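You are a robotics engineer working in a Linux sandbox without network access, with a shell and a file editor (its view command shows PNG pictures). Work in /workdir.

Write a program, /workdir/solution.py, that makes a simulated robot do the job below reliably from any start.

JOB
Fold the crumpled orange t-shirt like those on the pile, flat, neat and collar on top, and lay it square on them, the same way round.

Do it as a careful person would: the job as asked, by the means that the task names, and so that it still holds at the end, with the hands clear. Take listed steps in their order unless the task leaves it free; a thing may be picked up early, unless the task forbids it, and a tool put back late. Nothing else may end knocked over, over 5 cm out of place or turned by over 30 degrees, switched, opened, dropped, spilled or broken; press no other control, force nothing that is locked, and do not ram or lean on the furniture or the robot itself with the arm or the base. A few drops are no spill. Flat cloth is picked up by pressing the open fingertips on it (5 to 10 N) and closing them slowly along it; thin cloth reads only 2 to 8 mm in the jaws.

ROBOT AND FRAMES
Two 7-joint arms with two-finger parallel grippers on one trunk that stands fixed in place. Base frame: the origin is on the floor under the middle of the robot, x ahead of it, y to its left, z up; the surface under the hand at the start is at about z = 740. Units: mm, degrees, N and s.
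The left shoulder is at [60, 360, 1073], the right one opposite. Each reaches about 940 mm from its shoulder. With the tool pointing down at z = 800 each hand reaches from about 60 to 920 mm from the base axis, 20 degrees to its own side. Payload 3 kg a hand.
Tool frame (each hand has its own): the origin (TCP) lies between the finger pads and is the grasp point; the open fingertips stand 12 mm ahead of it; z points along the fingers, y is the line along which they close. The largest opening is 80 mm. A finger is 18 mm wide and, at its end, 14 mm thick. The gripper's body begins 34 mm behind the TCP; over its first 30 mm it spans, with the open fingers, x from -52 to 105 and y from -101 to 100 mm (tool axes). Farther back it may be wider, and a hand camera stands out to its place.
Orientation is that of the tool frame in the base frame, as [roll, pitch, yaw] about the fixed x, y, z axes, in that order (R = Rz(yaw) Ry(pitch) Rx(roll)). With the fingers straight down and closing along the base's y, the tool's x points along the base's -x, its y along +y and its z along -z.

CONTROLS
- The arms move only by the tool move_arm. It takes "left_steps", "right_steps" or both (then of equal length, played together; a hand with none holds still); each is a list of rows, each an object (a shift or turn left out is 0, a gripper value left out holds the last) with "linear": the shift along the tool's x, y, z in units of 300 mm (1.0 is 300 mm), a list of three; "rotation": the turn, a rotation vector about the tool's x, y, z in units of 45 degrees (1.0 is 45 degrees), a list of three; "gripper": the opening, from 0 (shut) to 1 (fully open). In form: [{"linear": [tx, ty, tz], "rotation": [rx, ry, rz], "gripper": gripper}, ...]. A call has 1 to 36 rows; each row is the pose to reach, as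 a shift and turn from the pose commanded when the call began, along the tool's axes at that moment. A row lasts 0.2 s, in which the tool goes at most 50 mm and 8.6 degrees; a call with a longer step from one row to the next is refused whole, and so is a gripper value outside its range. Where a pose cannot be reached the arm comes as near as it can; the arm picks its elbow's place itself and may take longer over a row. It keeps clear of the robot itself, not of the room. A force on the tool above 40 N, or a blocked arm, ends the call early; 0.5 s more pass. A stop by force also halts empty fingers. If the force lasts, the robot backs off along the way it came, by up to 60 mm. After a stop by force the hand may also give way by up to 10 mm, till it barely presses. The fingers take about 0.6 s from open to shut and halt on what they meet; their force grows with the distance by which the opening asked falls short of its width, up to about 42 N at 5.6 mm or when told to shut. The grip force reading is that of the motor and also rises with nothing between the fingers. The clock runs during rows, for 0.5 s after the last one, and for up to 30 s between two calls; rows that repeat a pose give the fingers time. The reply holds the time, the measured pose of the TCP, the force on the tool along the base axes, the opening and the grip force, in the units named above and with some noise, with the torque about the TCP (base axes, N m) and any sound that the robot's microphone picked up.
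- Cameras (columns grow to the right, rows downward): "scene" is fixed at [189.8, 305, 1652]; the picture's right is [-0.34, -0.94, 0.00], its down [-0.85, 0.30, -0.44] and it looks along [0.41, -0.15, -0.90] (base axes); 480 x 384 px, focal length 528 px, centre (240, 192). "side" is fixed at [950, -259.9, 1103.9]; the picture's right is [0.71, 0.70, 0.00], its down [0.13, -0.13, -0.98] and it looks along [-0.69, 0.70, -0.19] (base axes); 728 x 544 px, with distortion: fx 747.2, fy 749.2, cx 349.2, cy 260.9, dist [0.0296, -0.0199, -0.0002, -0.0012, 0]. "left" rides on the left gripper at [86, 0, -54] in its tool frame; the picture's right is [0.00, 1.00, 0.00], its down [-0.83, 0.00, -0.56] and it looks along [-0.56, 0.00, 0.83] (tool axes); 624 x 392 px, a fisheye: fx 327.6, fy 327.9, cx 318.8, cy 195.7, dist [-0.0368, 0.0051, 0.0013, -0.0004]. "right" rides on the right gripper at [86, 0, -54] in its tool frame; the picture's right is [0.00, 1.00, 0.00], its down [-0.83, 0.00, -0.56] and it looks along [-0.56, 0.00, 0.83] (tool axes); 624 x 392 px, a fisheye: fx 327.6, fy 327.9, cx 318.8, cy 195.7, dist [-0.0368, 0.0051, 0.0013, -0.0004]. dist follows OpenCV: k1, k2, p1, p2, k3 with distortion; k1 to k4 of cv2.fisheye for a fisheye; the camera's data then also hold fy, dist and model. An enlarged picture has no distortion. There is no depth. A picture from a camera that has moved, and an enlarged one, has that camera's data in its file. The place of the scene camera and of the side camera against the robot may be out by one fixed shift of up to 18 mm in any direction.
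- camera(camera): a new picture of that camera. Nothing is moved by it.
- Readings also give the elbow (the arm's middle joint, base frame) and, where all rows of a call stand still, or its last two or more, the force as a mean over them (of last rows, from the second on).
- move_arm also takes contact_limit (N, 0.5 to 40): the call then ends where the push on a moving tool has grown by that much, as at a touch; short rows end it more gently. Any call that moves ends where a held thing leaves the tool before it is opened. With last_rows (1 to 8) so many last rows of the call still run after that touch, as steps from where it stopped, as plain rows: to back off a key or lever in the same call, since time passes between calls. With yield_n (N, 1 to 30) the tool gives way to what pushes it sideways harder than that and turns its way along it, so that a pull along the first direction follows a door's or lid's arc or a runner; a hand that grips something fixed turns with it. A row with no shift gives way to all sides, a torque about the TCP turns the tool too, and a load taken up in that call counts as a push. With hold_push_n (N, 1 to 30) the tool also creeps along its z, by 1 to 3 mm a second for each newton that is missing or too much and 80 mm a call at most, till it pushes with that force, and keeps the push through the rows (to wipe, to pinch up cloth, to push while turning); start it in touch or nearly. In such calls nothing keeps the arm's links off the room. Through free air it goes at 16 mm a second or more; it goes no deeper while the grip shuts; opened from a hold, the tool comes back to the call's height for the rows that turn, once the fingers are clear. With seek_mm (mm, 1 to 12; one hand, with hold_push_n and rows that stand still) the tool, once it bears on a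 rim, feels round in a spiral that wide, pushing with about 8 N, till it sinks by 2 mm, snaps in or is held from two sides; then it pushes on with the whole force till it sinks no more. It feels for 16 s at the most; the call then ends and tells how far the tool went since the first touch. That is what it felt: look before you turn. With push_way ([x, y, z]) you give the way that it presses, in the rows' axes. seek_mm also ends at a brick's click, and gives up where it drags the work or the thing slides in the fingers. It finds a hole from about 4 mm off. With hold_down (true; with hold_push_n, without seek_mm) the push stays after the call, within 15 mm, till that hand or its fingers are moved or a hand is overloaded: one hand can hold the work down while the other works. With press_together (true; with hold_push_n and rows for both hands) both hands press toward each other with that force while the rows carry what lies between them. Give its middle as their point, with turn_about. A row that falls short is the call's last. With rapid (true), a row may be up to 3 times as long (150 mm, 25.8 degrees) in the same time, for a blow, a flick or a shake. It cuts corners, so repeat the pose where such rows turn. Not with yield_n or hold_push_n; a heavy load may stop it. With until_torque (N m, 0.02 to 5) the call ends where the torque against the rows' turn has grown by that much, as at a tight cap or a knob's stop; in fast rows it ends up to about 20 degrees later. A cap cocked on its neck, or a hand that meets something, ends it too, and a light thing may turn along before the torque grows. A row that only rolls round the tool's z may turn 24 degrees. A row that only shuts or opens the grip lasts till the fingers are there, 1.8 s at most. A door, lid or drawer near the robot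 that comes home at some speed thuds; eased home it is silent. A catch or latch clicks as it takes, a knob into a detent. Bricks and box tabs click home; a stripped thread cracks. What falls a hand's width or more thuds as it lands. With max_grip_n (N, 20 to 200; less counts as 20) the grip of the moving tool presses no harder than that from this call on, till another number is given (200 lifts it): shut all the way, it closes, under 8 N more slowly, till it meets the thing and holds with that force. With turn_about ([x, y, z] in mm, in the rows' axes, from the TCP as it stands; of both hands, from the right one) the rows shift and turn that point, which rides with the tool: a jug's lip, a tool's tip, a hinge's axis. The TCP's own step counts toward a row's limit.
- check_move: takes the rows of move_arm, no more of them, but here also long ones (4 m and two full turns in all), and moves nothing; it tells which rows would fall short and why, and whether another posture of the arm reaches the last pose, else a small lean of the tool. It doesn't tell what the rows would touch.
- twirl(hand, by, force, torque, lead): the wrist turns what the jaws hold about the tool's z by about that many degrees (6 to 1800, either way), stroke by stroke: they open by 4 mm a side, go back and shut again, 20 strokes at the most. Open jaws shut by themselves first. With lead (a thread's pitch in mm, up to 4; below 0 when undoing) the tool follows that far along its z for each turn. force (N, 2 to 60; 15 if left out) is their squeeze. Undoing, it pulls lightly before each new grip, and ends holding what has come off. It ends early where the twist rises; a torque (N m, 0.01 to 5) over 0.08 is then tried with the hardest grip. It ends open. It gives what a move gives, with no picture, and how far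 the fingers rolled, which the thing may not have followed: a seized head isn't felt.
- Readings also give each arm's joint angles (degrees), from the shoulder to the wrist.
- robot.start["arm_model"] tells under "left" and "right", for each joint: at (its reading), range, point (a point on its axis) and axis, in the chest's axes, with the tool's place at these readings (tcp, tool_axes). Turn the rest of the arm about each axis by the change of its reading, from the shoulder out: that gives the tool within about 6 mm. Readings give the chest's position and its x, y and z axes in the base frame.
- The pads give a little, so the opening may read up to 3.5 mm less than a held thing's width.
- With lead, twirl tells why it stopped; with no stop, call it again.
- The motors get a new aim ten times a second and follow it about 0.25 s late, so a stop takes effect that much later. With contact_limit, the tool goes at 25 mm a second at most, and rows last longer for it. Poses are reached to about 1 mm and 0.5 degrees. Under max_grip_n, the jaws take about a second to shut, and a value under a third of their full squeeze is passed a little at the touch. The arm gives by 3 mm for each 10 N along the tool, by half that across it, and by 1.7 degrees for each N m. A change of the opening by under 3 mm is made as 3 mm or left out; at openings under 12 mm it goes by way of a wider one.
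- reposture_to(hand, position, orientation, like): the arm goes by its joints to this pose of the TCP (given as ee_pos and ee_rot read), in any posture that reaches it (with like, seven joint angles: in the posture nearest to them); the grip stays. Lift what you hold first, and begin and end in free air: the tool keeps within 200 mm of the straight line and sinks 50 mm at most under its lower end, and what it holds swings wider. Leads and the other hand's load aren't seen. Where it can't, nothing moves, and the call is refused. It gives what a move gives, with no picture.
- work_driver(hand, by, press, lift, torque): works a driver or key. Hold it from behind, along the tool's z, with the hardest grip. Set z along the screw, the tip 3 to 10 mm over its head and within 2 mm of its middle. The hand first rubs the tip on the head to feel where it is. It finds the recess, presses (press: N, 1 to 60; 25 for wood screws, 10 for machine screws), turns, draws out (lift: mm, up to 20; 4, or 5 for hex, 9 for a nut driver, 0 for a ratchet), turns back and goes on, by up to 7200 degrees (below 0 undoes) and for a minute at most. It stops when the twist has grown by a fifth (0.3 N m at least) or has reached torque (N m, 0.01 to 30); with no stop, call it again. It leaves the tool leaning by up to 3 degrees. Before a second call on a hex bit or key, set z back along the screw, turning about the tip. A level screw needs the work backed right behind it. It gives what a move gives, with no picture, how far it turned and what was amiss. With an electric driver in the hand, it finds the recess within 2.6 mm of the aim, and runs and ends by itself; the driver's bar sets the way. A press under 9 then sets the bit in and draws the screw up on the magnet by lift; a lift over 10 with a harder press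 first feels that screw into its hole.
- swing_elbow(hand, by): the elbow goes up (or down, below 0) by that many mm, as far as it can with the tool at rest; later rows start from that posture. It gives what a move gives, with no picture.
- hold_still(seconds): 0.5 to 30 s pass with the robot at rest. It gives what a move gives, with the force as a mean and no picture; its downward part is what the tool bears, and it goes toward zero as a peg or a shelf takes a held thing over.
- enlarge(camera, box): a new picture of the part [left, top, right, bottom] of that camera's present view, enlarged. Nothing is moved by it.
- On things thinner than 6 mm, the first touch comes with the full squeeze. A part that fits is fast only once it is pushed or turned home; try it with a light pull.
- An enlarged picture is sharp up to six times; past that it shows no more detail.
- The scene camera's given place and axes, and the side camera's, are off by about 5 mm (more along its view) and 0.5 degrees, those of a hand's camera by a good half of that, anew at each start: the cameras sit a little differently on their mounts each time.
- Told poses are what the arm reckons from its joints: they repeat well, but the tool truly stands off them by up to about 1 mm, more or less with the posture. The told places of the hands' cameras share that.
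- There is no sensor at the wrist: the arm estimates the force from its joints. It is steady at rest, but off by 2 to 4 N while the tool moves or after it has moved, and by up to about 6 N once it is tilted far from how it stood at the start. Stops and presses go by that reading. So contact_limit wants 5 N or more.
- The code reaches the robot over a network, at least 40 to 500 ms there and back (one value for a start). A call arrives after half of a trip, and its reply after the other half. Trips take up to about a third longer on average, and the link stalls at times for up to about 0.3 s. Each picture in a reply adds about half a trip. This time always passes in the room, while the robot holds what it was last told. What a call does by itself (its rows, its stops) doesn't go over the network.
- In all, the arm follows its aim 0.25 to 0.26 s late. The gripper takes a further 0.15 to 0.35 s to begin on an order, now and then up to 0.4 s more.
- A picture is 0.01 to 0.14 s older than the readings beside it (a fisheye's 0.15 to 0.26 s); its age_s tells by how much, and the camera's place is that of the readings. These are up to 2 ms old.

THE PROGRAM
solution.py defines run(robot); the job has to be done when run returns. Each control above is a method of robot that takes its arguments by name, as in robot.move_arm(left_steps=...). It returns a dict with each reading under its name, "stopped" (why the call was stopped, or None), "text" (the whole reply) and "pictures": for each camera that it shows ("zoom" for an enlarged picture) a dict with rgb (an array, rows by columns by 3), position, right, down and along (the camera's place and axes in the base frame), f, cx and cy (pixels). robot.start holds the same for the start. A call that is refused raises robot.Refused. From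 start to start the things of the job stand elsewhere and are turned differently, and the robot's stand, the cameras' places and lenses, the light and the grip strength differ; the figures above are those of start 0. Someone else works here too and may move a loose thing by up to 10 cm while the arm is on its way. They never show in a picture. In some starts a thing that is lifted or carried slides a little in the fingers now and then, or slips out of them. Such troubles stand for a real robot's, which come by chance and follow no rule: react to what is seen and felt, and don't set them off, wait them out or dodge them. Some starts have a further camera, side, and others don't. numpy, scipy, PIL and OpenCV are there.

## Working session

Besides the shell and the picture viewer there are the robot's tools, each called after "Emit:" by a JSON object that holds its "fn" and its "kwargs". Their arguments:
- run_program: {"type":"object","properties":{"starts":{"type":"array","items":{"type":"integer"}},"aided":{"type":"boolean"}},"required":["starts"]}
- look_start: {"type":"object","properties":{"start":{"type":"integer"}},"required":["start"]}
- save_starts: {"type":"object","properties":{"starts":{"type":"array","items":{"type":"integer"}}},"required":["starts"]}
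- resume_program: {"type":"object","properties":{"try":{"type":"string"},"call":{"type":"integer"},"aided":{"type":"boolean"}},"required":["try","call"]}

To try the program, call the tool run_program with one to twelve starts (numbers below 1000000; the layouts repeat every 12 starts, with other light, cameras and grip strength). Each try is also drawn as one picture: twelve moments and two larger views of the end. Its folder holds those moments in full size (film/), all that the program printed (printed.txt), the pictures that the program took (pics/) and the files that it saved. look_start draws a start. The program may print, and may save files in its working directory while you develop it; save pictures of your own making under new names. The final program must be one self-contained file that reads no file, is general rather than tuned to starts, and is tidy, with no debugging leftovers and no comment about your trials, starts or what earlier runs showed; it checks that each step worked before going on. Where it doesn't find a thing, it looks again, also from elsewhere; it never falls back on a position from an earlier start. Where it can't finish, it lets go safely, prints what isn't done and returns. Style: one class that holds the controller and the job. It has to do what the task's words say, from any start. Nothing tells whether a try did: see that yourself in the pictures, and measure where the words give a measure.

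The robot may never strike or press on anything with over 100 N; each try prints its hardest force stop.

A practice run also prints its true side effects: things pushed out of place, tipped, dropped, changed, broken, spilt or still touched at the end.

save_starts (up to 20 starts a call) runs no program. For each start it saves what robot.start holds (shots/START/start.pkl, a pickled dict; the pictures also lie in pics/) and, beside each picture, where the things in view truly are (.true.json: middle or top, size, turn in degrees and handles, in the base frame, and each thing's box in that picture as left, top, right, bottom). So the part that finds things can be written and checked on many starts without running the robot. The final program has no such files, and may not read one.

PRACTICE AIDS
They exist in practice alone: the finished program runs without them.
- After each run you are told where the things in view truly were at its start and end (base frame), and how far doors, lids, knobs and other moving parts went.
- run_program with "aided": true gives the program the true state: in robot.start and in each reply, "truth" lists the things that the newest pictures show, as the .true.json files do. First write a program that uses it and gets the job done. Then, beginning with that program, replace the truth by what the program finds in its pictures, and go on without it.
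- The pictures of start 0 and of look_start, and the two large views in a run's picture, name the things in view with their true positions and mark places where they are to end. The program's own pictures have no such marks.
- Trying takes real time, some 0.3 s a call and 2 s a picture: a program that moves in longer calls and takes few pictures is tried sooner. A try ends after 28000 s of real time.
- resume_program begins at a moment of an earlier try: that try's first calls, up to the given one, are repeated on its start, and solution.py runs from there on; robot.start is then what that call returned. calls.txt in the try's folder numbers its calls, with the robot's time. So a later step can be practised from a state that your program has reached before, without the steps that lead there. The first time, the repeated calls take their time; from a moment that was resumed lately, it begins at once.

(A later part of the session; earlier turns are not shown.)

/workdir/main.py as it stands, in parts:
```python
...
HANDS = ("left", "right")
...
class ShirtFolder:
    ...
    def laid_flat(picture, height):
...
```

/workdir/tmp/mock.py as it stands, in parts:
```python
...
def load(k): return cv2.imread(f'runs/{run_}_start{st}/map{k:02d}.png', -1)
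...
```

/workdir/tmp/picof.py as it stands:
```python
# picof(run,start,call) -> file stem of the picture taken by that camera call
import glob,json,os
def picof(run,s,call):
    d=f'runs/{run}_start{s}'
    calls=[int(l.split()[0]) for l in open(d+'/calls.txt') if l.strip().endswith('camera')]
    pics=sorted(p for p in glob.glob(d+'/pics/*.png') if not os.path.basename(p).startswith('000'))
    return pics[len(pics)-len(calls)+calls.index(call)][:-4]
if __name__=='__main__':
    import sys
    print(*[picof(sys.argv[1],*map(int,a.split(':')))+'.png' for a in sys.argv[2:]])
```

```bash
cd /workdir; for s in 0 1 2 5 7 8 10; do echo "== $s"; grep -v "^  #\|^pile\|^work\|^chest\|^hem\|^map\|^share\|^swing\|^spots\|^variant\|^table\|^shoulder\|^packet" runs/034_start$s/log.txt | cut -c1-190 | awk '/STEP fold_in_half/{p=1} p||/STEP/' ; done
```

```text
== 0
STEP spread_out 0 False
STEP fold_near_side 0 False
STEP smooth_sleeve 1 True
STEP fold_near_side 1 True
STEP fold_near_side 2 False
STEP smooth_sleeve 3 True
STEP fold_far_side 3 True
STEP fold_in_half 3 True
corners [  -9. -100.] [ 8. 95.]
corners [ 634. -113.] [643.  96.]
bite left -3.0 -5.0
bite right -1.0 -2.0
dip left 3.3
dip right 4.0
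draw 411.6 230.0 0.0
corners [ 230. -101.] [245. 101.]
STEP lay_on_pile 3 True
aside 0 -2.0
corners [ 310. -107.] [326. 106.]
bite left 3.5 -8.0
bite right -0.5 16.0
dip left 1.7
dip right 2.5
hanging {'left': 96.0, 'right': 167.0} {'left': 265.0, 'right': 265.0}
hanging {'left': 122.0, 'right': 141.0} {'left': 280.3824138078512, 'right': 249.6175861921488}
hanging {'left': 128.0, 'right': 133.0} {'left': 284.4988344043184, 'right': 245.50116559568156}
recheck [ 4. -3.] 0.0 280.0
print 435 [ 29.6 134.1]
inspect [-102.7   -2. ] 1.0 [177. 223. 147. 143.] front [148. 150. 170. 162. 168. 156. 152.] back [-209. -215. -221.] left [142. 146. 138.] right [-133. -141. -137.]
print 394 [ 31.  137.9]
inspect [21.6  0. ] 2.0 [189. 173. 147. 147.] front [166. 172. 174. 164. 176. 168. 158.] back [-165. -171. -169.] left [126. 144. 144.] right [-135. -147. -137.]
ends {'right': array([-183.,  148.]), 'left': array([-161.,  168.])}
refused it found no way there; nothing moved
== 1
STEP spread_out 0 False
STEP fold_near_side 0 False
STEP fold_near_side 1 True
STEP fold_near_side 2 False
STEP smooth_sleeve 3 True
STEP fold_far_side 3 True
STEP fold_in_half 3 True
corners [ -2. -93.] [ 1. 95.]
corners [ 659. -108.] [660. 103.]
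bite left 3.0 3.0
bite right -1.0 1.0
dip left 5.4
dip right 4.6
draw 90 50.0 0.0
corners [ 567. -106.] [572. 105.]
STEP lay_on_pile 3 True
aside 245 414.0
corners [ 324. -105.] [325. 106.]
bite left -5.5 -2.0
bite right -6.5 2.0
dip left 4.8
dip right 2.2
hanging {'left': 134.0, 'right': 129.0} {'left': 271.5, 'right': 271.5}
recheck [ 2.5 -4. ] -0.5 288.0
print 464 [ 31.  138.1]
inspect [-97.9  -0.2] 1.6 [175.1 213.2 141.6 135.2] front [145. 149. 167. 160. 170. 155. 151.] back [-206. -211. -212.] left [136. 136. 134.] right [-135. -133. -135.]
print 493 [ 31.5 138.1]
inspect [20.9 -1.2] 0.6 [175.1 174.9 137.3 135.1] front [155. 157. 169. 162. 170. 155. 153.] back [-170. -175. -174.] left [138. 134. 134.] right [-135. -133. -133.]
ends {'right': array([-172.,   93.]), 'left': array([-178.,  159.])}
refused it found no way there; nothing moved
refused it found no way there; nothing moved
== 2
STEP spread_out 0 False
STEP fold_near_side 0 False
STEP fold_far_side 1 True
STEP fold_in_half 1 True
corners [  -3. -100.] [ 0. 99.]
corners [ 664. -112.] [661. 111.]
bite left -1.0 6.0
bite right -2.0 -1.0
dip left 5.6
dip right 4.0
draw 125 100.3 0.0
corners [ 544. -116.] [535. 113.]
STEP lay_on_pile 1 True
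aside 150 306.0
corners [ 328. -112.] [327. 111.]
bite left 7.5 -4.0
bite right 0.5 2.0
dip left 3.4
dip right 2.2
hanging {'left': 79.0, 'right': 164.0} {'left': 274.5, 'right': 274.5}
hanging {'left': 77.0, 'right': 158.0} {'left': 292.64351912322735, 'right': 256.3564808767726}
hanging {'left': 73.0, 'right': 157.0} {'left': 296.5, 'right': 252.5}
recheck [ 2.5 -1.2] -0.5 294.0
print 25 [0 0]
== 5
STEP spread_out 0 False
STEP fold_near_side 0 False
STEP fold_far_side 1 True
STEP fold_in_half 1 True
corners [  -3. -100.] [ 0. 99.]
corners [ 654. -115.] [655. 108.]
bite left -5.0 0.0
bite right -1.0 2.0
dip left 4.8
dip right 3.8
draw 135 70.3 0.0
corners [ 525. -137.] [529.  84.]
STEP lay_on_pile 1 True
aside 350 354.0
corners [ 326. -112.] [324. 111.]
bite left 4.5 -6.0
bite right 0.5 -2.0
dip left 5.3
dip right 3.1
hanging {'left': 112.0, 'right': 149.0} {'left': 272.0, 'right': 272.0}
hanging {'left': 124.0, 'right': 137.0} {'left': 279.95012847834107, 'right': 264.04987152165893}
hanging {'left': 128.0, 'right': 133.0} {'left': 282.74341686262306, 'right': 261.25658313737694}
recheck [-3.5  1.8] -0.5 288.0
print 404 [ 31.5 132.1]
inspect [-93.3 -17.4] 0.6 [177.1 217.9 135.1 153.8] front [147. 151. 169. 162. 172. 157. 153.] back [-218. -211. -206.] left [132. 132. 135.] right [-151. -151. -136.]
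print 419 [136.2  31.1]
inspect [ 15.  -14.2] -1.4 [179.1 184.4 137.1 149.1] front [153. 157. 173. 164. 172. 169. 161.] back [-176. -183. -172.] left [132. 134. 135.] right [-147. -147. -142.]
ends {'right': array([-186.,  141.]), 'left': array([-188.,  151.])}
refused it found no way there; nothing moved
refused it found no way there; nothing moved
== 7
STEP spread_out 0 False
STEP fold_near_side 0 False
STEP fold_far_side 1 True
STEP fold_in_half 1 True
corners [ -4. -96.] [  0. 103.]
corners [ 652. -112.] [657. 107.]
bite left 1.0 4.0
bite right -1.0 4.0
dip left 5.3
dip right 4.1
draw 125 123.8 0.0
corners [ 518. -117.] [527. 104.]
STEP lay_on_pile 1 True
aside 50 252.0
corners [ 325. -110.] [324. 107.]
bite left 0.5 -12.0
bite right -1.5 -1.0
dip left 5.4
dip right 0.9
hanging {'left': 71.0, 'right': 184.0} {'left': 271.5, 'right': 271.5}
hanging {'left': 73.0, 'right': 182.0} {'left': 293.5, 'right': 249.5}
hanging {'left': 73.0, 'right': 182.0} {'left': 293.5, 'right': 249.5}
recheck [ 8. -2.] 0.0 282.0
print 174 [94.3 61. ]
== 8
STEP spread_out 0 False
STEP fold_near_side 0 False
STEP fold_far_side 1 True
STEP fold_in_half 1 True
corners [  -2. -103.] [  1. 105.]
corners [ 651. -115.] [666. 102.]
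bite left 3.0 7.0
bite right -1.0 4.0
dip left 3.1
dip right 4.2
draw 290 207.2 0.0
corners [ 349. -105.] [358. 114.]
STEP lay_on_pile 1 True
aside 70 71.6
corners [ 323. -108.] [328. 110.]
bite left 2.5 -6.0
bite right 0.5 -2.0
dip left 1.2
dip right 2.6
hanging {'left': 78.0, 'right': 137.0} {'left': 272.5, 'right': 272.5}
hanging {'left': 73.0, 'right': 145.0} {'left': 284.88266549707095, 'right': 260.11733450292905}
hanging {'left': 73.0, 'right': 145.0} {'left': 294.5, 'right': 250.5}
recheck [-1.9  1.3] -4.0 300.0
print 315 [67.5 67.2]
== 10
STEP spread_out 0 False
STEP fold_near_side 0 False
STEP fold_far_side 1 True
STEP fold_in_half 1 True
corners [ -7. -97.] [  0. 102.]
corners [ 656. -110.] [661. 113.]
bite left 1.0 -2.0
bite right -1.0 0.0
dip left 4.7
dip right 4.1
draw 389.8 230.0 0.0
corners [264. -94.] [269. 127.]
STEP lay_on_pile 1 True
aside 0 -10.0
corners [ 321. -110.] [329. 111.]
bite left 2.5 0.0
bite right 5.5 6.0
dip left 1.5
dip right 2.1
hanging {'left': 136.0, 'right': 135.0} {'left': 272.0, 'right': 272.0}
recheck [ 6. -4.] 0.0 280.0
print 438 [ 29.1 138.1]
inspect [-118.4    5. ] 2.0 [176. 218. 152. 144.] front [148. 152. 172. 163. 168. 156. 151.] back [-210. -218. -214.] left [151. 148. 139.] right [-139. -139. -136.]
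print 448 [ 33.1 138. ]
inspect [16.5  9. ] 1.0 [192. 178. 152. 138.] front [147. 155. 172. 172. 180. 164. 156.] back [-174. -178. -178.] left [151. 143. 136.] right [-135. -135. -136.]
ends {'right': array([-186.,  161.]), 'left': array([-182.,  153.])}
refused it found no way there; nothing moved
```

```bash
cd /workdir && ls runs/034_start2 runs/034_start7 | head -60; python tmp/cat.py 2 900 runs/034_start{2,7,8}/hands*_1.png runs/034_start{2,7,8}/hands*_2.png; cat tmp/cat.py tmp/pregrip.py
```

```text
runs/034_start2:
calls.txt
end_side.png
film
film.png
full.txt
hands08_1.png
hands08_2.png
log.txt
map01.png
map02.png
map03.png
map04.png
map05.png
map06.png
map07.png
map08.png
map09.png
pics
printed.txt
snap01_1.png
snap02_1.png
snap02_2.png
snap03_1.png
snap03_2.png
snap04_1.png
snap05_1.png
snap06_1.png
snap07_1.png
snap08_1.png
snap08_2.png
snap09_1.png
solution.py

runs/034_start7:
calls.txt
end_side.png
film
film.png
full.txt
hands08_1.png
hands08_2.png
log.txt
map01.png
map02.png
map03.png
map04.png
map05.png
map06.png
map07.png
map08.png
map09.png
pics
printed.txt
snap01_1.png
snap02_1.png
snap02_2.png
snap03_1.png
snap03_2.png
snap04_1.png
import sys, cv2, numpy as np
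cols=int(sys.argv[1]); W=int(sys.argv[2]); fs=sys.argv[3:]
ims=[]
for f in fs:
    im=cv2.imread(f); im=cv2.resize(im,(W,int(im.shape[0]*W/im.shape[1])),interpolation=cv2.INTER_AREA if W<im.shape[1] else cv2.INTER_CUBIC)
    cv2.putText(im,'/'.join(x for x in f.split('/')[1:] if x!='pics')[-40:],(3,14),0,0.45,(255,0,255),1); ims.append(im)
H=max(i.shape[0] for i in ims)
ims=[np.pad(i,((0,H-i.shape[0]),(0,0),(0,0))) for i in ims]
while len(ims)%cols: ims.append(ims[0]*0)
cv2.imwrite('tmp/c.png',np.vstack([np.hstack(ims[i:i+cols]) for i in range(0,len(ims),cols)]))
# pregrip.py RUN starts : hand pictures over the packet's grips, laid flat
import sys,re,cv2,json,numpy as np
sys.path.insert(0,'tmp'); sys.path.insert(0,'.')
from picof import picof
from main import *
run=sys.argv[1]; T=[]
for s in sys.argv[2].split(','):
    L=open(f'runs/{run}_start{s}/log.txt').read().split('\n')
    i=next(i for i,l in enumerate(L) if l.startswith('STEP lay_on')); j=next(j for j in range(i,len(L)) if L[j].startswith('share'))
    cams=[int(l.split()[0]) for l in open(f'runs/{run}_start{s}/calls.txt') if l.strip().endswith('camera') and float(l.split()[1])>=float(L[j-1].split()[1][2:])-0.05]
    pos=[np.array(eval(x)) for x in re.findall(r' [lr](\[.*?\])',L[j-1])]; out=[]
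    for k,p,h in zip(cams,pos,HANDS):
        st=picof(run,int(s),k); pic=json.load(open(st+'.json')); pic['rgb']=cv2.imread(st+'.png')[...,::-1]
        col,_=ShirtFolder.laid_flat(pic,8.0); m=ShirtFolder.orange(col)&(np.hypot(MAP_X-p[0],MAP_Y-p[1])<70)
        out.append(ShirtFolder.end(m,Frame(p[:2],90),[-9,0,9],1).tolist()+ShirtFolder.edge(m,Frame(p[:2],90),[-25],1 if h=='right' else -1).tolist())
        cx,cy=cells(p[:2]); t=cv2.resize(np.uint8(col[cy-35:cy+36,cx-35:cx+36,::-1]),None,fx=4,fy=4,interpolation=cv2.INTER_CUBIC)
        for a in (-1,1): cv2.rectangle(t,(142+a*60,142-18),(142+a*88,142+18),(255,0,0),1)
        cv2.putText(t,f's{s} {h}',(3,16),0,.6,(255,0,0),1); T.append(t)
    print(s,out,[l for l in L[j:j+12] if l.startswith('dip')])
T+=[0*T[0]]*(-len(T)%6)
cv2.imwrite('tmp/c.png',np.vstack([np.hstack(T[i:i+6]) for i in range(0,len(T),6)]))
```

View /workdir/tmp/c.png

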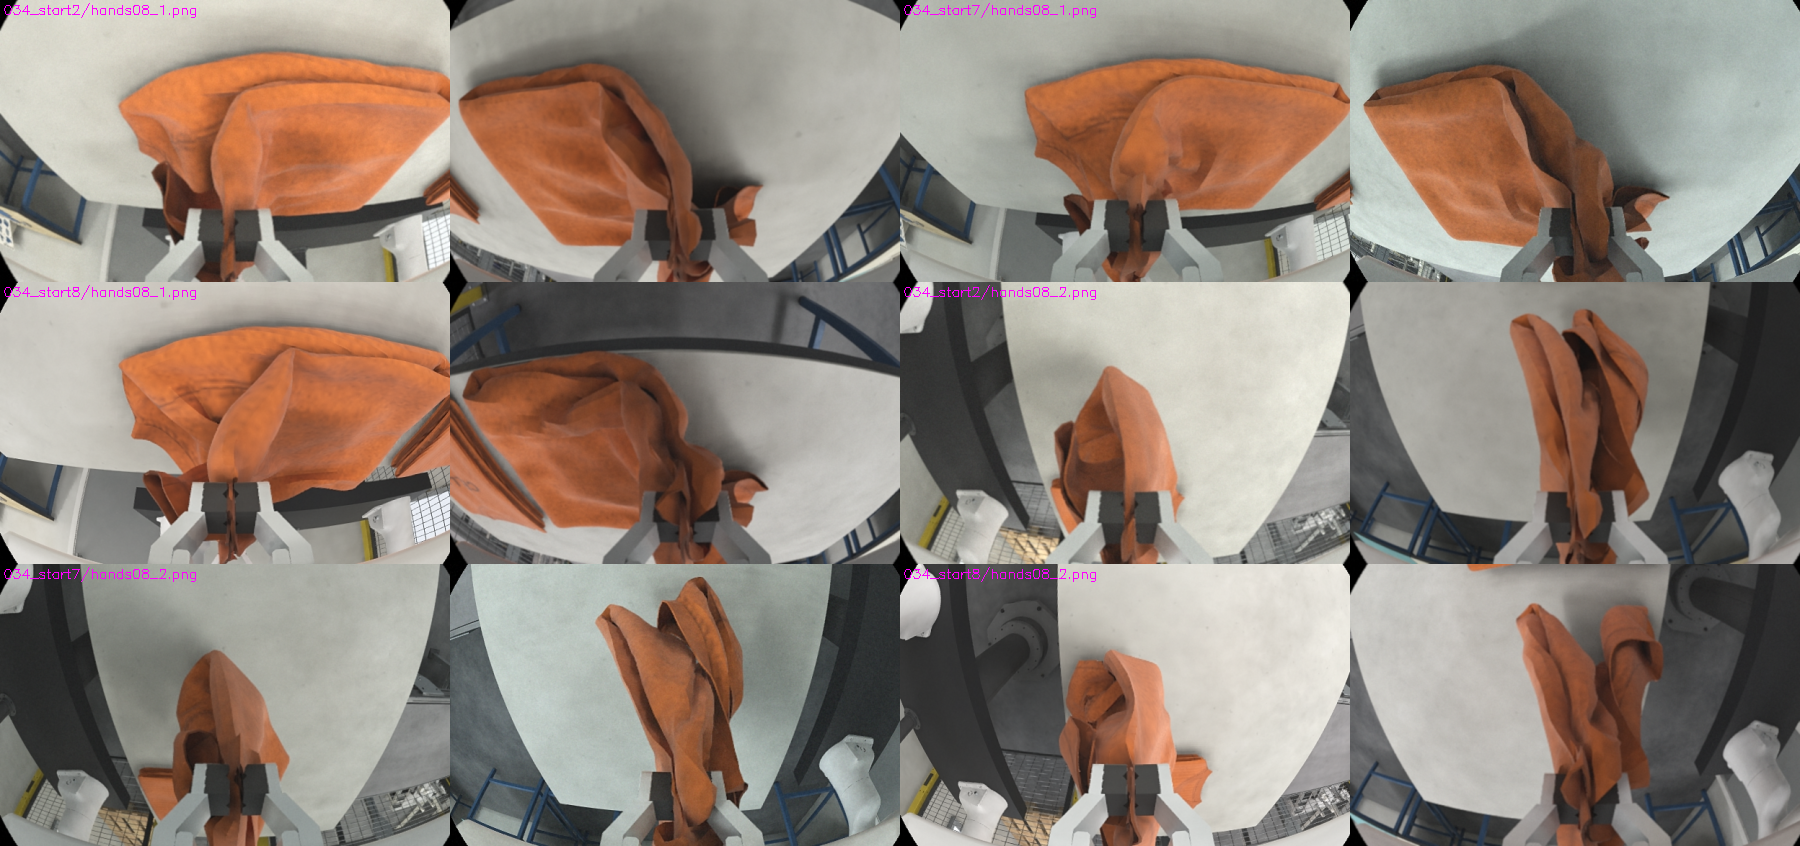

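```bash
cd /workdir && cat tmp/endtab.py; python tmp/pregrip.py 034 0,1,2,5,7,8,10,9; for r in 029 034; do for s in 0 1 2 3 5 6 7 8 9 10 11; do echo -n "$r s$s: "; awk '/STEP lay_on/{p=1} p&&/^dip right/{q=1} q&&/^  #/{n++; if(n==1||n==3||n==4) printf "%s %s %s | %s %s %s  ", $4,$5,$6,$8,$9,$10; if(n==4) exit}' runs/${r}_start$s/log.txt; echo; done; done
```

```text
# endtab.py RUN starts : grips, landing and tug in the pile frame
import sys,re,numpy as np
sys.path.insert(0,'.')
from main import *
np.set_printoptions(precision=0,suppress=True,legacy="1.25")
run=sys.argv[1]
for s in sys.argv[2].split(','):
    L=open(f'runs/{run}_start{s}/log.txt').read().split('\n')
    i=max(i for i,l in enumerate(L) if l.startswith('STEP lay_on')); print('== s',s)
    pile=None; prev=None
    for l in L[i:]:
        if l.startswith('pile'): v=[float(x) for x in re.findall(r'-?[\d.]+',l)]; pile=Frame(v[:2],v[2])
        if l.startswith(('corners','packet')): print(' ',l)
        if l.startswith('  #'):
            o=[float(x) for x in re.findall(r' o([\d.]+)',l)]
            if max(o)<20 and (prev is None or min(prev)>=18): print('   grip',o,re.findall(r'[lr]\[[^\]]*\]',l))
            if prev and max(prev)<20 and min(o)>20: print('   held',prev)
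            prev=o
        if l.startswith('map') and 'own' in l:
            own=np.array(eval(re.search(r'own (\[\[.*?\]\])',l)[1])); cor=np.array(eval(re.search(r'cor (\[\[.*?\]\])',l)[1])); neck=np.array(eval(re.search(r'neck (\[.*?\])',l)[1]))
            last=(np.int32(pile.of(own[:,:2]).T).tolist(),np.int32(pile.of(cor[:,:2]).T).tolist(),np.int32(pile.of(neck[:2])).tolist(),l.split()[5])
        if l.startswith('inspect'): print('  ',l[:l.index('front')],'hem',last[0][:2],'cor',last[1],'neck',last[2],last[3])
0 [[20.0, 32.0, 51.0, -37.0], [20.0, 20.0, 20.0, 33.0]] ['dip left 1.7', 'dip right 2.5']
1 [[10.0, 14.0, 22.0, -31.0], [17.0, 17.0, 14.0, 32.0]] ['dip left 4.8', 'dip right 2.2']
2 [[24.0, 31.0, 35.0, -32.0], [27.0, 26.0, 22.0, 35.0]] ['dip left 3.4', 'dip right 2.2']
5 [[26.0, 27.0, 30.0, -34.0], [27.0, 24.0, 20.0, 28.0]] ['dip left 5.3', 'dip right 3.1']
7 [[17.0, 21.0, 32.0, -42.0], [22.0, 22.0, 19.0, 27.0]] ['dip left 5.4', 'dip right 0.9']
8 [[21.0, 25.0, 29.0, -36.0], [26.0, 22.0, 19.0, 25.0]] ['dip left 1.2', 'dip right 2.6']
10 [[21.0, 25.0, 26.0, -31.0], [27.0, 27.0, 26.0, 33.0]] ['dip left 1.5', 'dip right 2.1']
029 s0: 
029 s1: l[647,338,758] F[0,2,7] o60.2 | r[420,342,758] F[0,2,4] o59.5  l[647,327,759] F[0,4,8] o6.6 | r[420,330,759] F[1,5,7] o5.6  l[646,265,860] F[-1,2,0] o5.9 | r[417,269,862] F[0,2,1] o5.2  
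029 s2: l[642,356,759] F[0,2,4] o59.9 | r[419,356,758] F[0,0,6] o60.3  l[642,344,761] F[1,1,10] o7.0 | r[420,345,760] F[2,2,8] o8.1  l[644,283,864] F[1,2,0] o6.7 | r[416,283,863] F[2,0,0] o7.4  
029 s3: l[674,335,758] F[0,1,2] o60.0 | r[456,333,759] F[0,-1,5] o60.0  l[675,324,760] F[-2,4,8] o7.7 | r[456,321,760] F[1,2,8] o8.6  l[673,263,859] F[-2,1,-2] o6.7 | r[454,263,857] F[-2,1,-1] o8.4  
029 s5: l[664,341,758] F[2,-1,4] o59.7 | r[442,337,759] F[0,1,3] o60.0  l[665,328,761] F[2,-1,10] o7.8 | r[442,325,760] F[0,2,5] o7.5  l[666,271,859] F[1,-1,1] o6.9 | r[441,266,861] F[0,2,0] o6.9  
029 s6: l[670,361,758] F[1,0,8] o59.8 | r[449,369,760] F[1,-2,2] o60.1  l[670,349,761] F[-3,1,9] o7.0 | r[454,358,762] F[0,-1,4] o7.0  l[672,297,858] F[-2,-1,-2] o6.5 | r[449,291,860] F[2,-1,-2] o7.0  
029 s7: l[632,366,759] F[-1,0,4] o60.1 | r[419,358,758] F[2,3,3] o60.1  l[632,354,761] F[1,0,8] o8.6 | r[418,347,761] F[1,4,4] o6.8  l[631,291,862] F[1,0,-1] o6.6 | r[417,290,861] F[-1,1,-1] o6.6  
029 s8: l[642,366,758] F[1,0,4] o60.1 | r[435,340,758] F[1,-1,4] o60.1  l[644,354,762] F[0,5,11] o8.1 | r[436,329,761] F[0,3,8] o8.1  l[649,290,860] F[-1,2,-2] o6.2 | r[439,273,860] F[1,0,0] o6.8  
029 s9: l[640,344,759] F[0,-2,4] o60.2 | r[409,357,759] F[-1,0,6] o60.0  l[640,331,759] F[-3,1,5] o6.0 | r[409,345,760] F[0,4,8] o7.7  l[639,272,863] F[0,2,-3] o4.3 | r[404,282,861] F[0,0,0] o7.0  
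029 s10: 
029 s11: l[636,324,757] F[0,-2,3] o60.2 | r[411,336,759] F[-1,0,4] o59.7  l[635,312,758] F[0,2,6] o6.0 | r[411,323,761] F[0,1,6] o7.1  l[635,312,758] F[-1,2,6] o6.0 | r[412,322,761] F[0,0,7] o7.1  
034 s0: l[602,363,758] F[1,-3,7] o63.1 | r[372,387,760] F[-2,1,2] o63.1  l[602,350,759] F[2,1,10] o4.8 | r[377,375,761] F[-2,2,4] o6.0  l[599,295,856] F[2,-4,1] o4.8 | r[371,313,858] F[0,1,-1] o5.8  
034 s1: l[633,340,759] F[0,2,2] o63.0 | r[417,336,758] F[2,2,8] o63.0  l[634,328,762] F[0,4,8] o7.7 | r[417,324,760] F[0,4,9] o7.3  l[636,272,861] F[-1,2,-1] o6.6 | r[415,270,858] F[3,1,0] o6.6  
034 s2: l[642,344,758] F[2,0,5] o63.3 | r[412,339,759] F[0,0,3] o62.9  l[642,332,760] F[0,3,10] o6.7 | r[412,327,762] F[0,2,7] o8.9  l[642,332,760] F[-1,3,11] o6.7 | r[412,326,762] F[1,2,6] o8.9  
034 s3: 
034 s5: l[702,338,758] F[2,0,4] o63.0 | r[473,329,760] F[0,3,6] o62.7  l[703,325,760] F[-1,3,7] o5.7 | r[473,318,761] F[0,5,8] o8.4  l[705,260,860] F[0,0,0] o3.3 | r[472,256,858] F[1,1,0] o7.8  
034 s6: 
034 s7: l[639,335,760] F[-1,1,2] o62.7 | r[412,324,759] F[-2,1,2] o62.9  l[640,322,761] F[1,-1,8] o5.7 | r[412,312,760] F[-1,4,4] o7.0  l[644,261,860] F[1,-1,-1] o5.7 | r[412,252,858] F[1,3,-2] o6.8  
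034 s8: l[663,306,758] F[1,0,4] o62.7 | r[438,306,759] F[1,-1,6] o62.7  l[663,293,759] F[0,3,7] o3.4 | r[439,293,761] F[0,2,7] o6.5  l[666,233,860] F[-2,1,-2] o3.4 | r[438,229,860] F[2,0,-1] o6.2  
034 s9: 
034 s10: l[569,372,759] F[2,0,8] o63.0 | r[340,373,759] F[0,1,3] o62.8  l[570,360,761] F[1,1,10] o7.8 | r[341,360,762] F[-2,3,6] o4.8  l[573,299,858] F[2,-2,-2] o6.2 | r[342,290,860] F[0,2,0] o4.8  
034 s11: Traceback (most recent call last):
  File "/workdir/tmp/pregrip.py", line 9, in <module>
    i=next(i for i,l in enumerate(L) if l.startswith('STEP lay_on')); j=next(j for j in range(i,len(L)) if L[j].startswith('share'))
StopIteration
```

View /workdir/tmp/c.png

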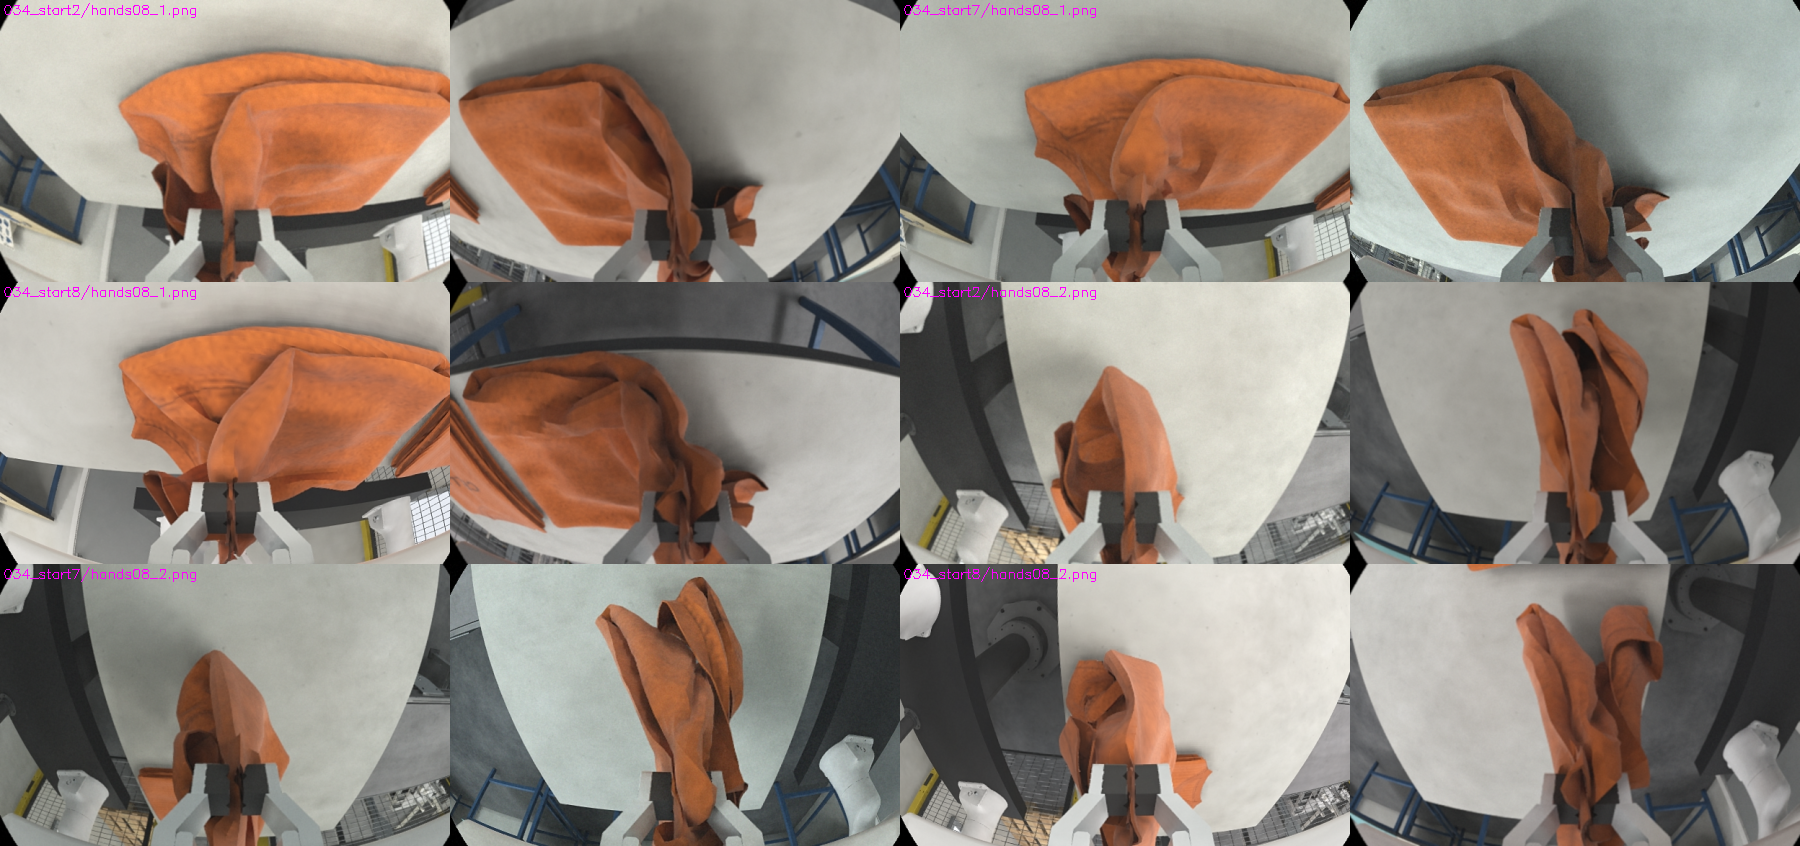

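```bash
cd /workdir && cat > tmp/pregrip.py <<'E'
# pregrip.py hand RUN:starts ... : hand pictures over the packet's grips, laid flat, with the fingers' true landing places
import sys,re,cv2,json,numpy as np
sys.path.insert(0,'tmp'); sys.path.insert(0,'.')
from picof import picof
import main
from main import *
hand=sys.argv[1]; T=[]
for arg in sys.argv[2:]:
  run,ss=arg.split(':')
  for s in ss.split(','):
    L=open(f'runs/{run}_start{s}/log.txt').read().split('\n')
    i=next(i for i,l in enumerate(L) if l.startswith('STEP lay_on')); j=next(j for j in range(i,len(L)) if L[j].startswith('share'))
    cams=[int(l.split()[0]) for l in open(f'runs/{run}_start{s}/calls.txt') if l.strip().endswith('camera') and float(l.split()[1])>=float(L[j-1].split()[1][2:])-0.05]
    d=next(d for d in range(j,len(L)) if L[d].startswith('dip right')); h=HANDS.index(hand)
    p=[np.array(eval(x)) for x in re.findall(r' [lr](\[.*?\])',L[d+1])][h]; o=[re.findall(r' o([\d.]+)',l)[h] for l in L[d+1:d+9] if l.startswith('  #')]
    n=int(L[d+1].split()[0][1:]); full=open(f'runs/{run}_start{s}/full.txt').read().split(f'--- #{n} ')[1]
    R=Rotation.from_euler('xyz',eval(re.search(hand+r'_ee_rot: (\[.*?\])',full)[1]),degrees=True)
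    st=picof(run,int(s),cams[h]); pic=json.load(open(st+'.json')); pic['rgb']=cv2.imread(st+'.png')[...,::-1]
    main.MAP_X,main.MAP_Y=np.meshgrid(p[0]+np.arange(75,-75,-.5),p[1]+np.arange(75,-75,-.5),indexing='ij')
    col,_=ShirtFolder.laid_flat(pic,8.0); t=np.uint8(col[...,::-1]).copy()
    for a in (-1,1):
        q=R.apply([[x,a*(float(o[0])/2+y),12] for x,y in((-9,0),(9,0),(9,14),(-9,14))]); cv2.polylines(t,[np.int32(150-2*q[:,1::-1])],True,(255,0,0),1)
    cv2.putText(t,f'{run} s{s} {o[2]} {o[4]} '+L[d-1+h].split()[-1],(3,16),0,.55,(255,0,0),1); T.append(t)
T+=[0*T[0]]*(-len(T)%6)
cv2.imwrite('tmp/c.png',np.vstack([np.hstack(T[i:i+6]) for i in range(0,len(T),6)]))
E
python tmp/pregrip.py left 034:2,7,8,0,1,5,10 029:1,2,3,5,6,7,8,9,11
```

```text
(no output)
```

View /workdir/tmp/c.png

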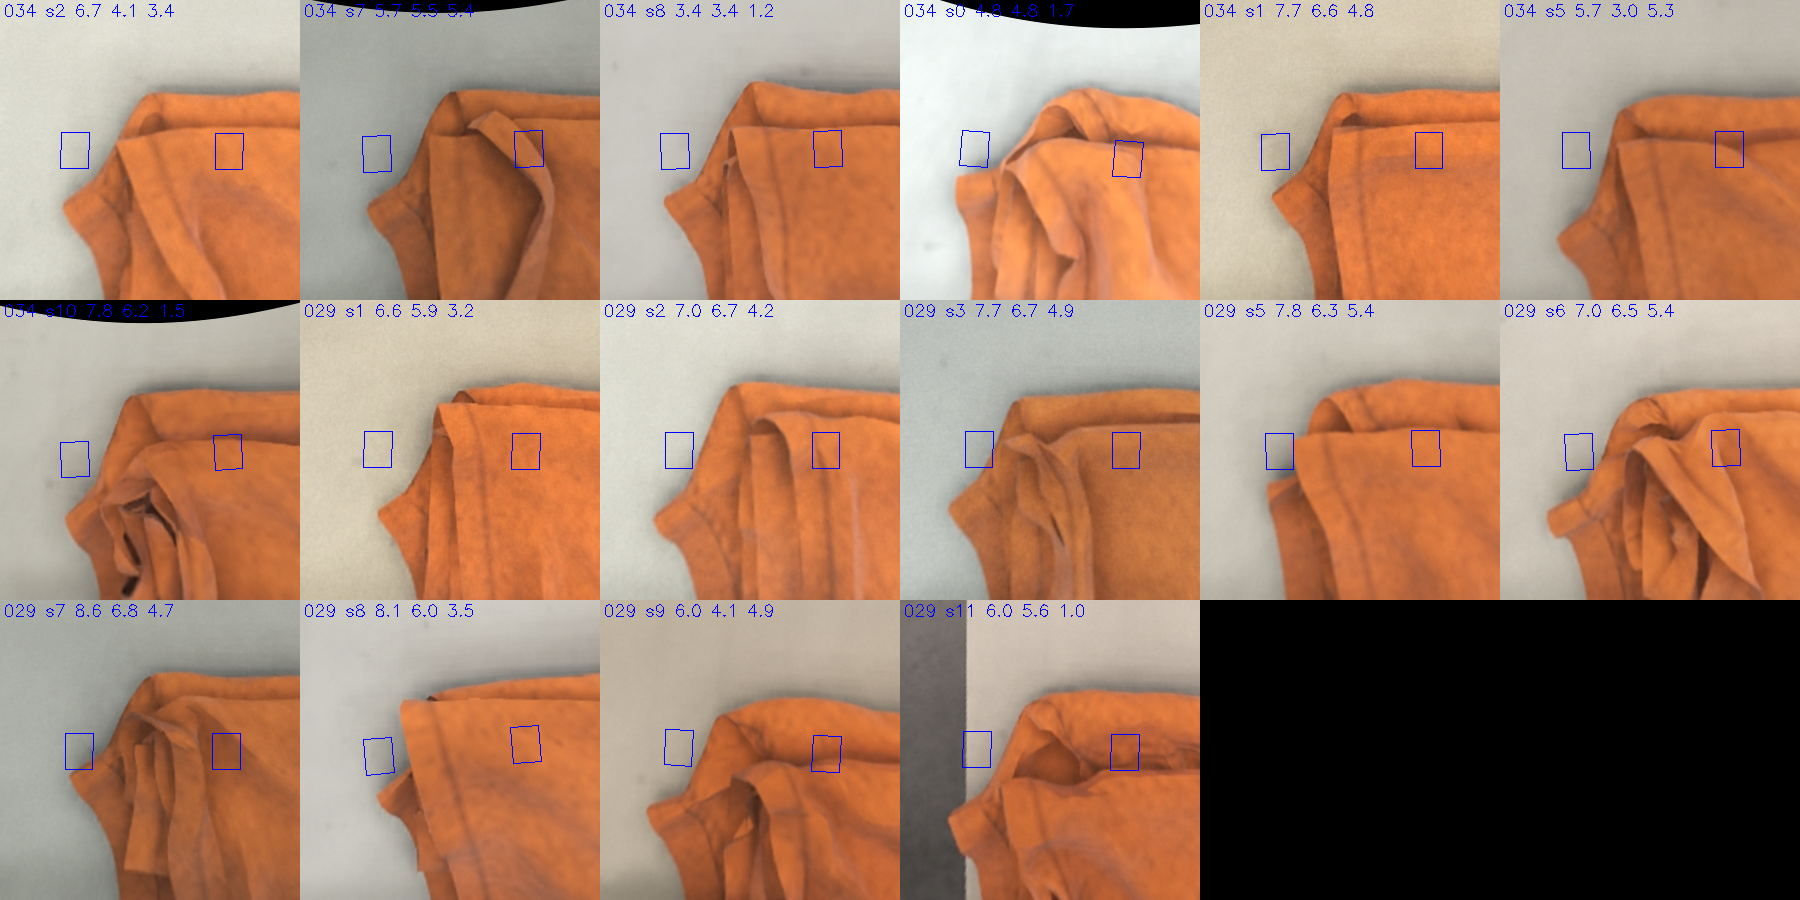

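```bash
cd /workdir && for s in 0 1 3 4 6 9 11; do echo "== $s"; grep "STEP\|flaws\|^sleeve\|SETB" runs/034_start$s/log.txt | cut -c1-170 | uniq | head -24; done; cat tmp/grid.py; python tmp/grid.py 034 3,4,6 3,4,5,6,7,8,9,10,11
```

```text
== 0
STEP spread_out 0 False
STEP fold_near_side 0 False
STEP smooth_sleeve 1 True
sleeve 80.1 [-198.6 -409.2] [776.1 590.7]
lay flaws [0.5 1.  0.5 2.9 0.1 0.3 0.8]
STEP fold_near_side 1 True
STEP fold_near_side 2 False
STEP smooth_sleeve 3 True
sleeve 88.2 [-179.9 -393.3] [801.1 641.5]
lay flaws [0.5 1.1 0.3 0.3 0.5 0.3 0.5]
STEP fold_far_side 3 True
strip flaws [0.5 1.2 0.9] [[-7, -6, -7, -7, -8, -10, -7, -11, -12, -12, -11, -12], [-4, -5, -4, -6, -9, -11, -12, -12, -11, -9, 1, 5]]
STEP fold_in_half 3 True
STEP lay_on_pile 3 True
== 1
STEP spread_out 0 False
STEP fold_near_side 0 False
lay flaws [1.2 0.3 1.6 0.4 0.3 0.2 0.1]
STEP fold_near_side 1 True
STEP fold_near_side 2 False
STEP smooth_sleeve 3 True
sleeve 88.0 [-156.1 -409.5] [856.1 286.2]
lay flaws [0.4 0.6 0.5 0.1 0.4 0.  0.2]
STEP fold_far_side 3 True
strip flaws [0.2 0.5 0.8] [[-9, -6, -6, -6, -5, -5, -5, -7, -8, -8, -6, -7], [-12, -7, -5, -5, -6, -10, -10, -10, -9, -6, -5, 0]]
STEP fold_in_half 3 True
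STEP lay_on_pile 3 True
== 3
STEP spread_out 0 False
STEP fold_near_side 0 False
lay flaws [0.2 0.4 0.1 0.2 0.1 0.1 0.3]
STEP fold_far_side 1 True
strip flaws [0.2 0.6 1. ] [[-15, -10, -6, -6, -7, -7, -7, -11, -12, -12, -12, -14], [-8, -7, -5, -7, -6, -10, -10, -12, -11, -9, -5, 1]]
STEP fold_near_side 1 True
STEP fold_near_side 2 False
lay flaws [ 1.5  0.6  2.3  0.2  0.4  0.2 -0.1]
STEP fold_near_side 3 True
STEP fold_near_side 4 False
STEP smooth_sleeve 5 True
sleeve 90.2 [-203.3 -403.2] [878.7 389.3]
lay flaws [0.7 1.1 1.3 0.  0.3 0.1 0.6]
STEP fold_far_side 5 True
STEP spread_out 5 True
SETBACK an arm could not follow its way
== 4
STEP spread_out 0 False
STEP fold_near_side 0 False
STEP smooth_sleeve 1 True
sleeve 90.0 [-174. -410.] [900. 390.]
lay flaws [0.2 0.6 0.7 0.5 0.1 0.4 0.1]
STEP fold_far_side 1 True
strip flaws [0.6 1.6 1.3] [[-20, -18, -15, -15, -12, -10, -8, -14, -15, -15, -13, -13], [-15, -14, -12, -16, -19, -19, -17, -17, -13, -10, -3, -4]]
STEP fold_near_side 1 True
STEP fold_near_side 2 False
STEP smooth_sleeve 3 True
sleeve 92.0 [-166.  -406.6] [879.5 408. ]
lay flaws [0.8 0.6 0.9 0.4 0.4 0.2 0.1]
STEP fold_far_side 3 True
strip flaws [0.6 1.2 1.9] [[-29, -23, -21, -19, -16, -14, -12, -15, -15, -16, -20, -26], [-18, -18, -17, -20, -21, -21, -19, -17, -16, -7, -2, 9]]
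STEP fold_near_side 3 True
STEP fold_near_side 4 False
== 6
STEP spread_out 0 False
STEP fold_near_side 0 False
lay flaws [0.8 0.6 0.3 0.1 0.4 0.4 0.5]
STEP fold_far_side 1 True
strip flaws [0.6 0.9 1.2] [[-9, -7, -7, -7, -6, -5, -5, -5, -6, -9, -9, -18], [-2, 0, -2, -7, -11, -12, -12, -11, -7, 0, 7, 7]]
STEP fold_near_side 1 True
STEP fold_near_side 2 False
STEP smooth_sleeve 3 True
sleeve 91.5 [-162.5 -395.9] [884.3 348.7]
lay flaws [0.6 0.9 0.5 0.3 0.3 0.2 0.7]
STEP fold_far_side 3 True
strip flaws [0.8 1.4 2. ] [[-12, -11, -9, -11, -9, -8, -9, -10, -12, -16, -20, -30], [-4, -4, -5, -12, -18, -20, -18, -18, -15, -5, 13, 7]]
STEP fold_near_side 3 True
STEP fold_near_side 4 False
STEP smooth_sleeve 5 True
sleeve 93.2 [-194.  -389.7] [870.8 368.8]
== 9
STEP spread_out 0 False
STEP fold_near_side 0 False
STEP smooth_sleeve 1 True
sleeve 98.2 [-239.4 -371.7] [885.8 409.5]
lay flaws [0.4 1.3 0.8 4.3 0.7 0.8 0.9]
STEP fold_near_side 1 True
STEP fold_near_side 2 False
lay flaws [2.  0.7 2.3 0.8 0.5 0.3 0.1]
STEP fold_near_side 3 True
STEP fold_near_side 4 False
SETBACK the shirt slipped from the right hand
STEP spread_out 5 False
SETBACK the shirt lies out of reach
STEP spread_out 0 False
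SETBACK the shirt lies out of reach
STEP spread_out 0 False
SETBACK the shirt lies out of reach
== 11
STEP spread_out 0 False
SETBACK the shirt slipped from the left hand
STEP spread_out 0 False
SETBACK the shirt lies out of reach
STEP spread_out 0 False
SETBACK the shirt lies out of reach
STEP spread_out 0 False
SETBACK the shirt lies out of reach
STEP spread_out 0 False
SETBACK the shirt lies out of reach
STEP spread_out 0 False
SETBACK the shirt lies out of reach
STEP spread_out 0 False
SETBACK the shirt lies out of reach
STEP spread_out 0 False
SETBACK the shirt lies out of reach
STEP spread_out 0 False
SETBACK the shirt lies out of reach
STEP spread_out 0 False
SETBACK the shirt lies out of reach
import sys, cv2, numpy as np, os
# usage: grid.py RUN starts(comma) maps(comma) [zoom]  -> one row per start
run=sys.argv[1]; starts=sys.argv[2].split(','); maps=sys.argv[3].split(','); Z=float(sys.argv[4]) if len(sys.argv)>4 else 1
def tile(f,W,H=340):
    if not os.path.exists(f): return np.zeros((int(H*Z),int(W*Z),3),np.uint8)
    a=cv2.imread(f,-1); m=a[...,3]==255; im=a[...,:3].astype(np.float32)
    r,c=np.nonzero(m); c0=int(np.clip((c.min()+c.max()-W)//2,0,im.shape[1]-W)); r0=int(np.clip((r.min()+r.max()-H)//2,0,im.shape[0]-H))
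    im=im[r0:r0+H,c0:c0+W]; im=np.clip(im+1.0*(im-cv2.GaussianBlur(im,(0,0),5))*m[r0:r0+H,c0:c0+W,None],0,255).astype(np.uint8)
    im=cv2.resize(im,(int(W*Z),int(H*Z)),interpolation=cv2.INTER_CUBIC)
    for x in range(200,1100,100):
        rr=int(((1200-x)/2-r0)*Z); cv2.putText(im,str(x),(0,rr+4),0,0.3,(255,0,0),1)
        for y in range(-1000,1100,100):
            cc=int(((1050-y)/2-c0)*Z); cv2.drawMarker(im,(cc,rr),(255,80,0),cv2.MARKER_CROSS,4,1)
            if x==1000: cv2.putText(im,str(y),(cc-10,10),0,0.3,(255,0,0),1)
    cv2.putText(im,f.replace('runs/','').replace('.png',''),(3,im.shape[0]-5),0,0.45,(255,0,255),1); return im
W=int(sys.argv[5]) if len(sys.argv)>5 else 390
H=int(sys.argv[6]) if len(sys.argv)>6 else 320
T=[[tile(f'runs/{run}_start{s}/map{int(k):02d}.png',W,H) for s in starts] for k in maps]
cv2.imwrite('tmp/c.png',np.vstack([np.hstack(r) for r in T]))
```

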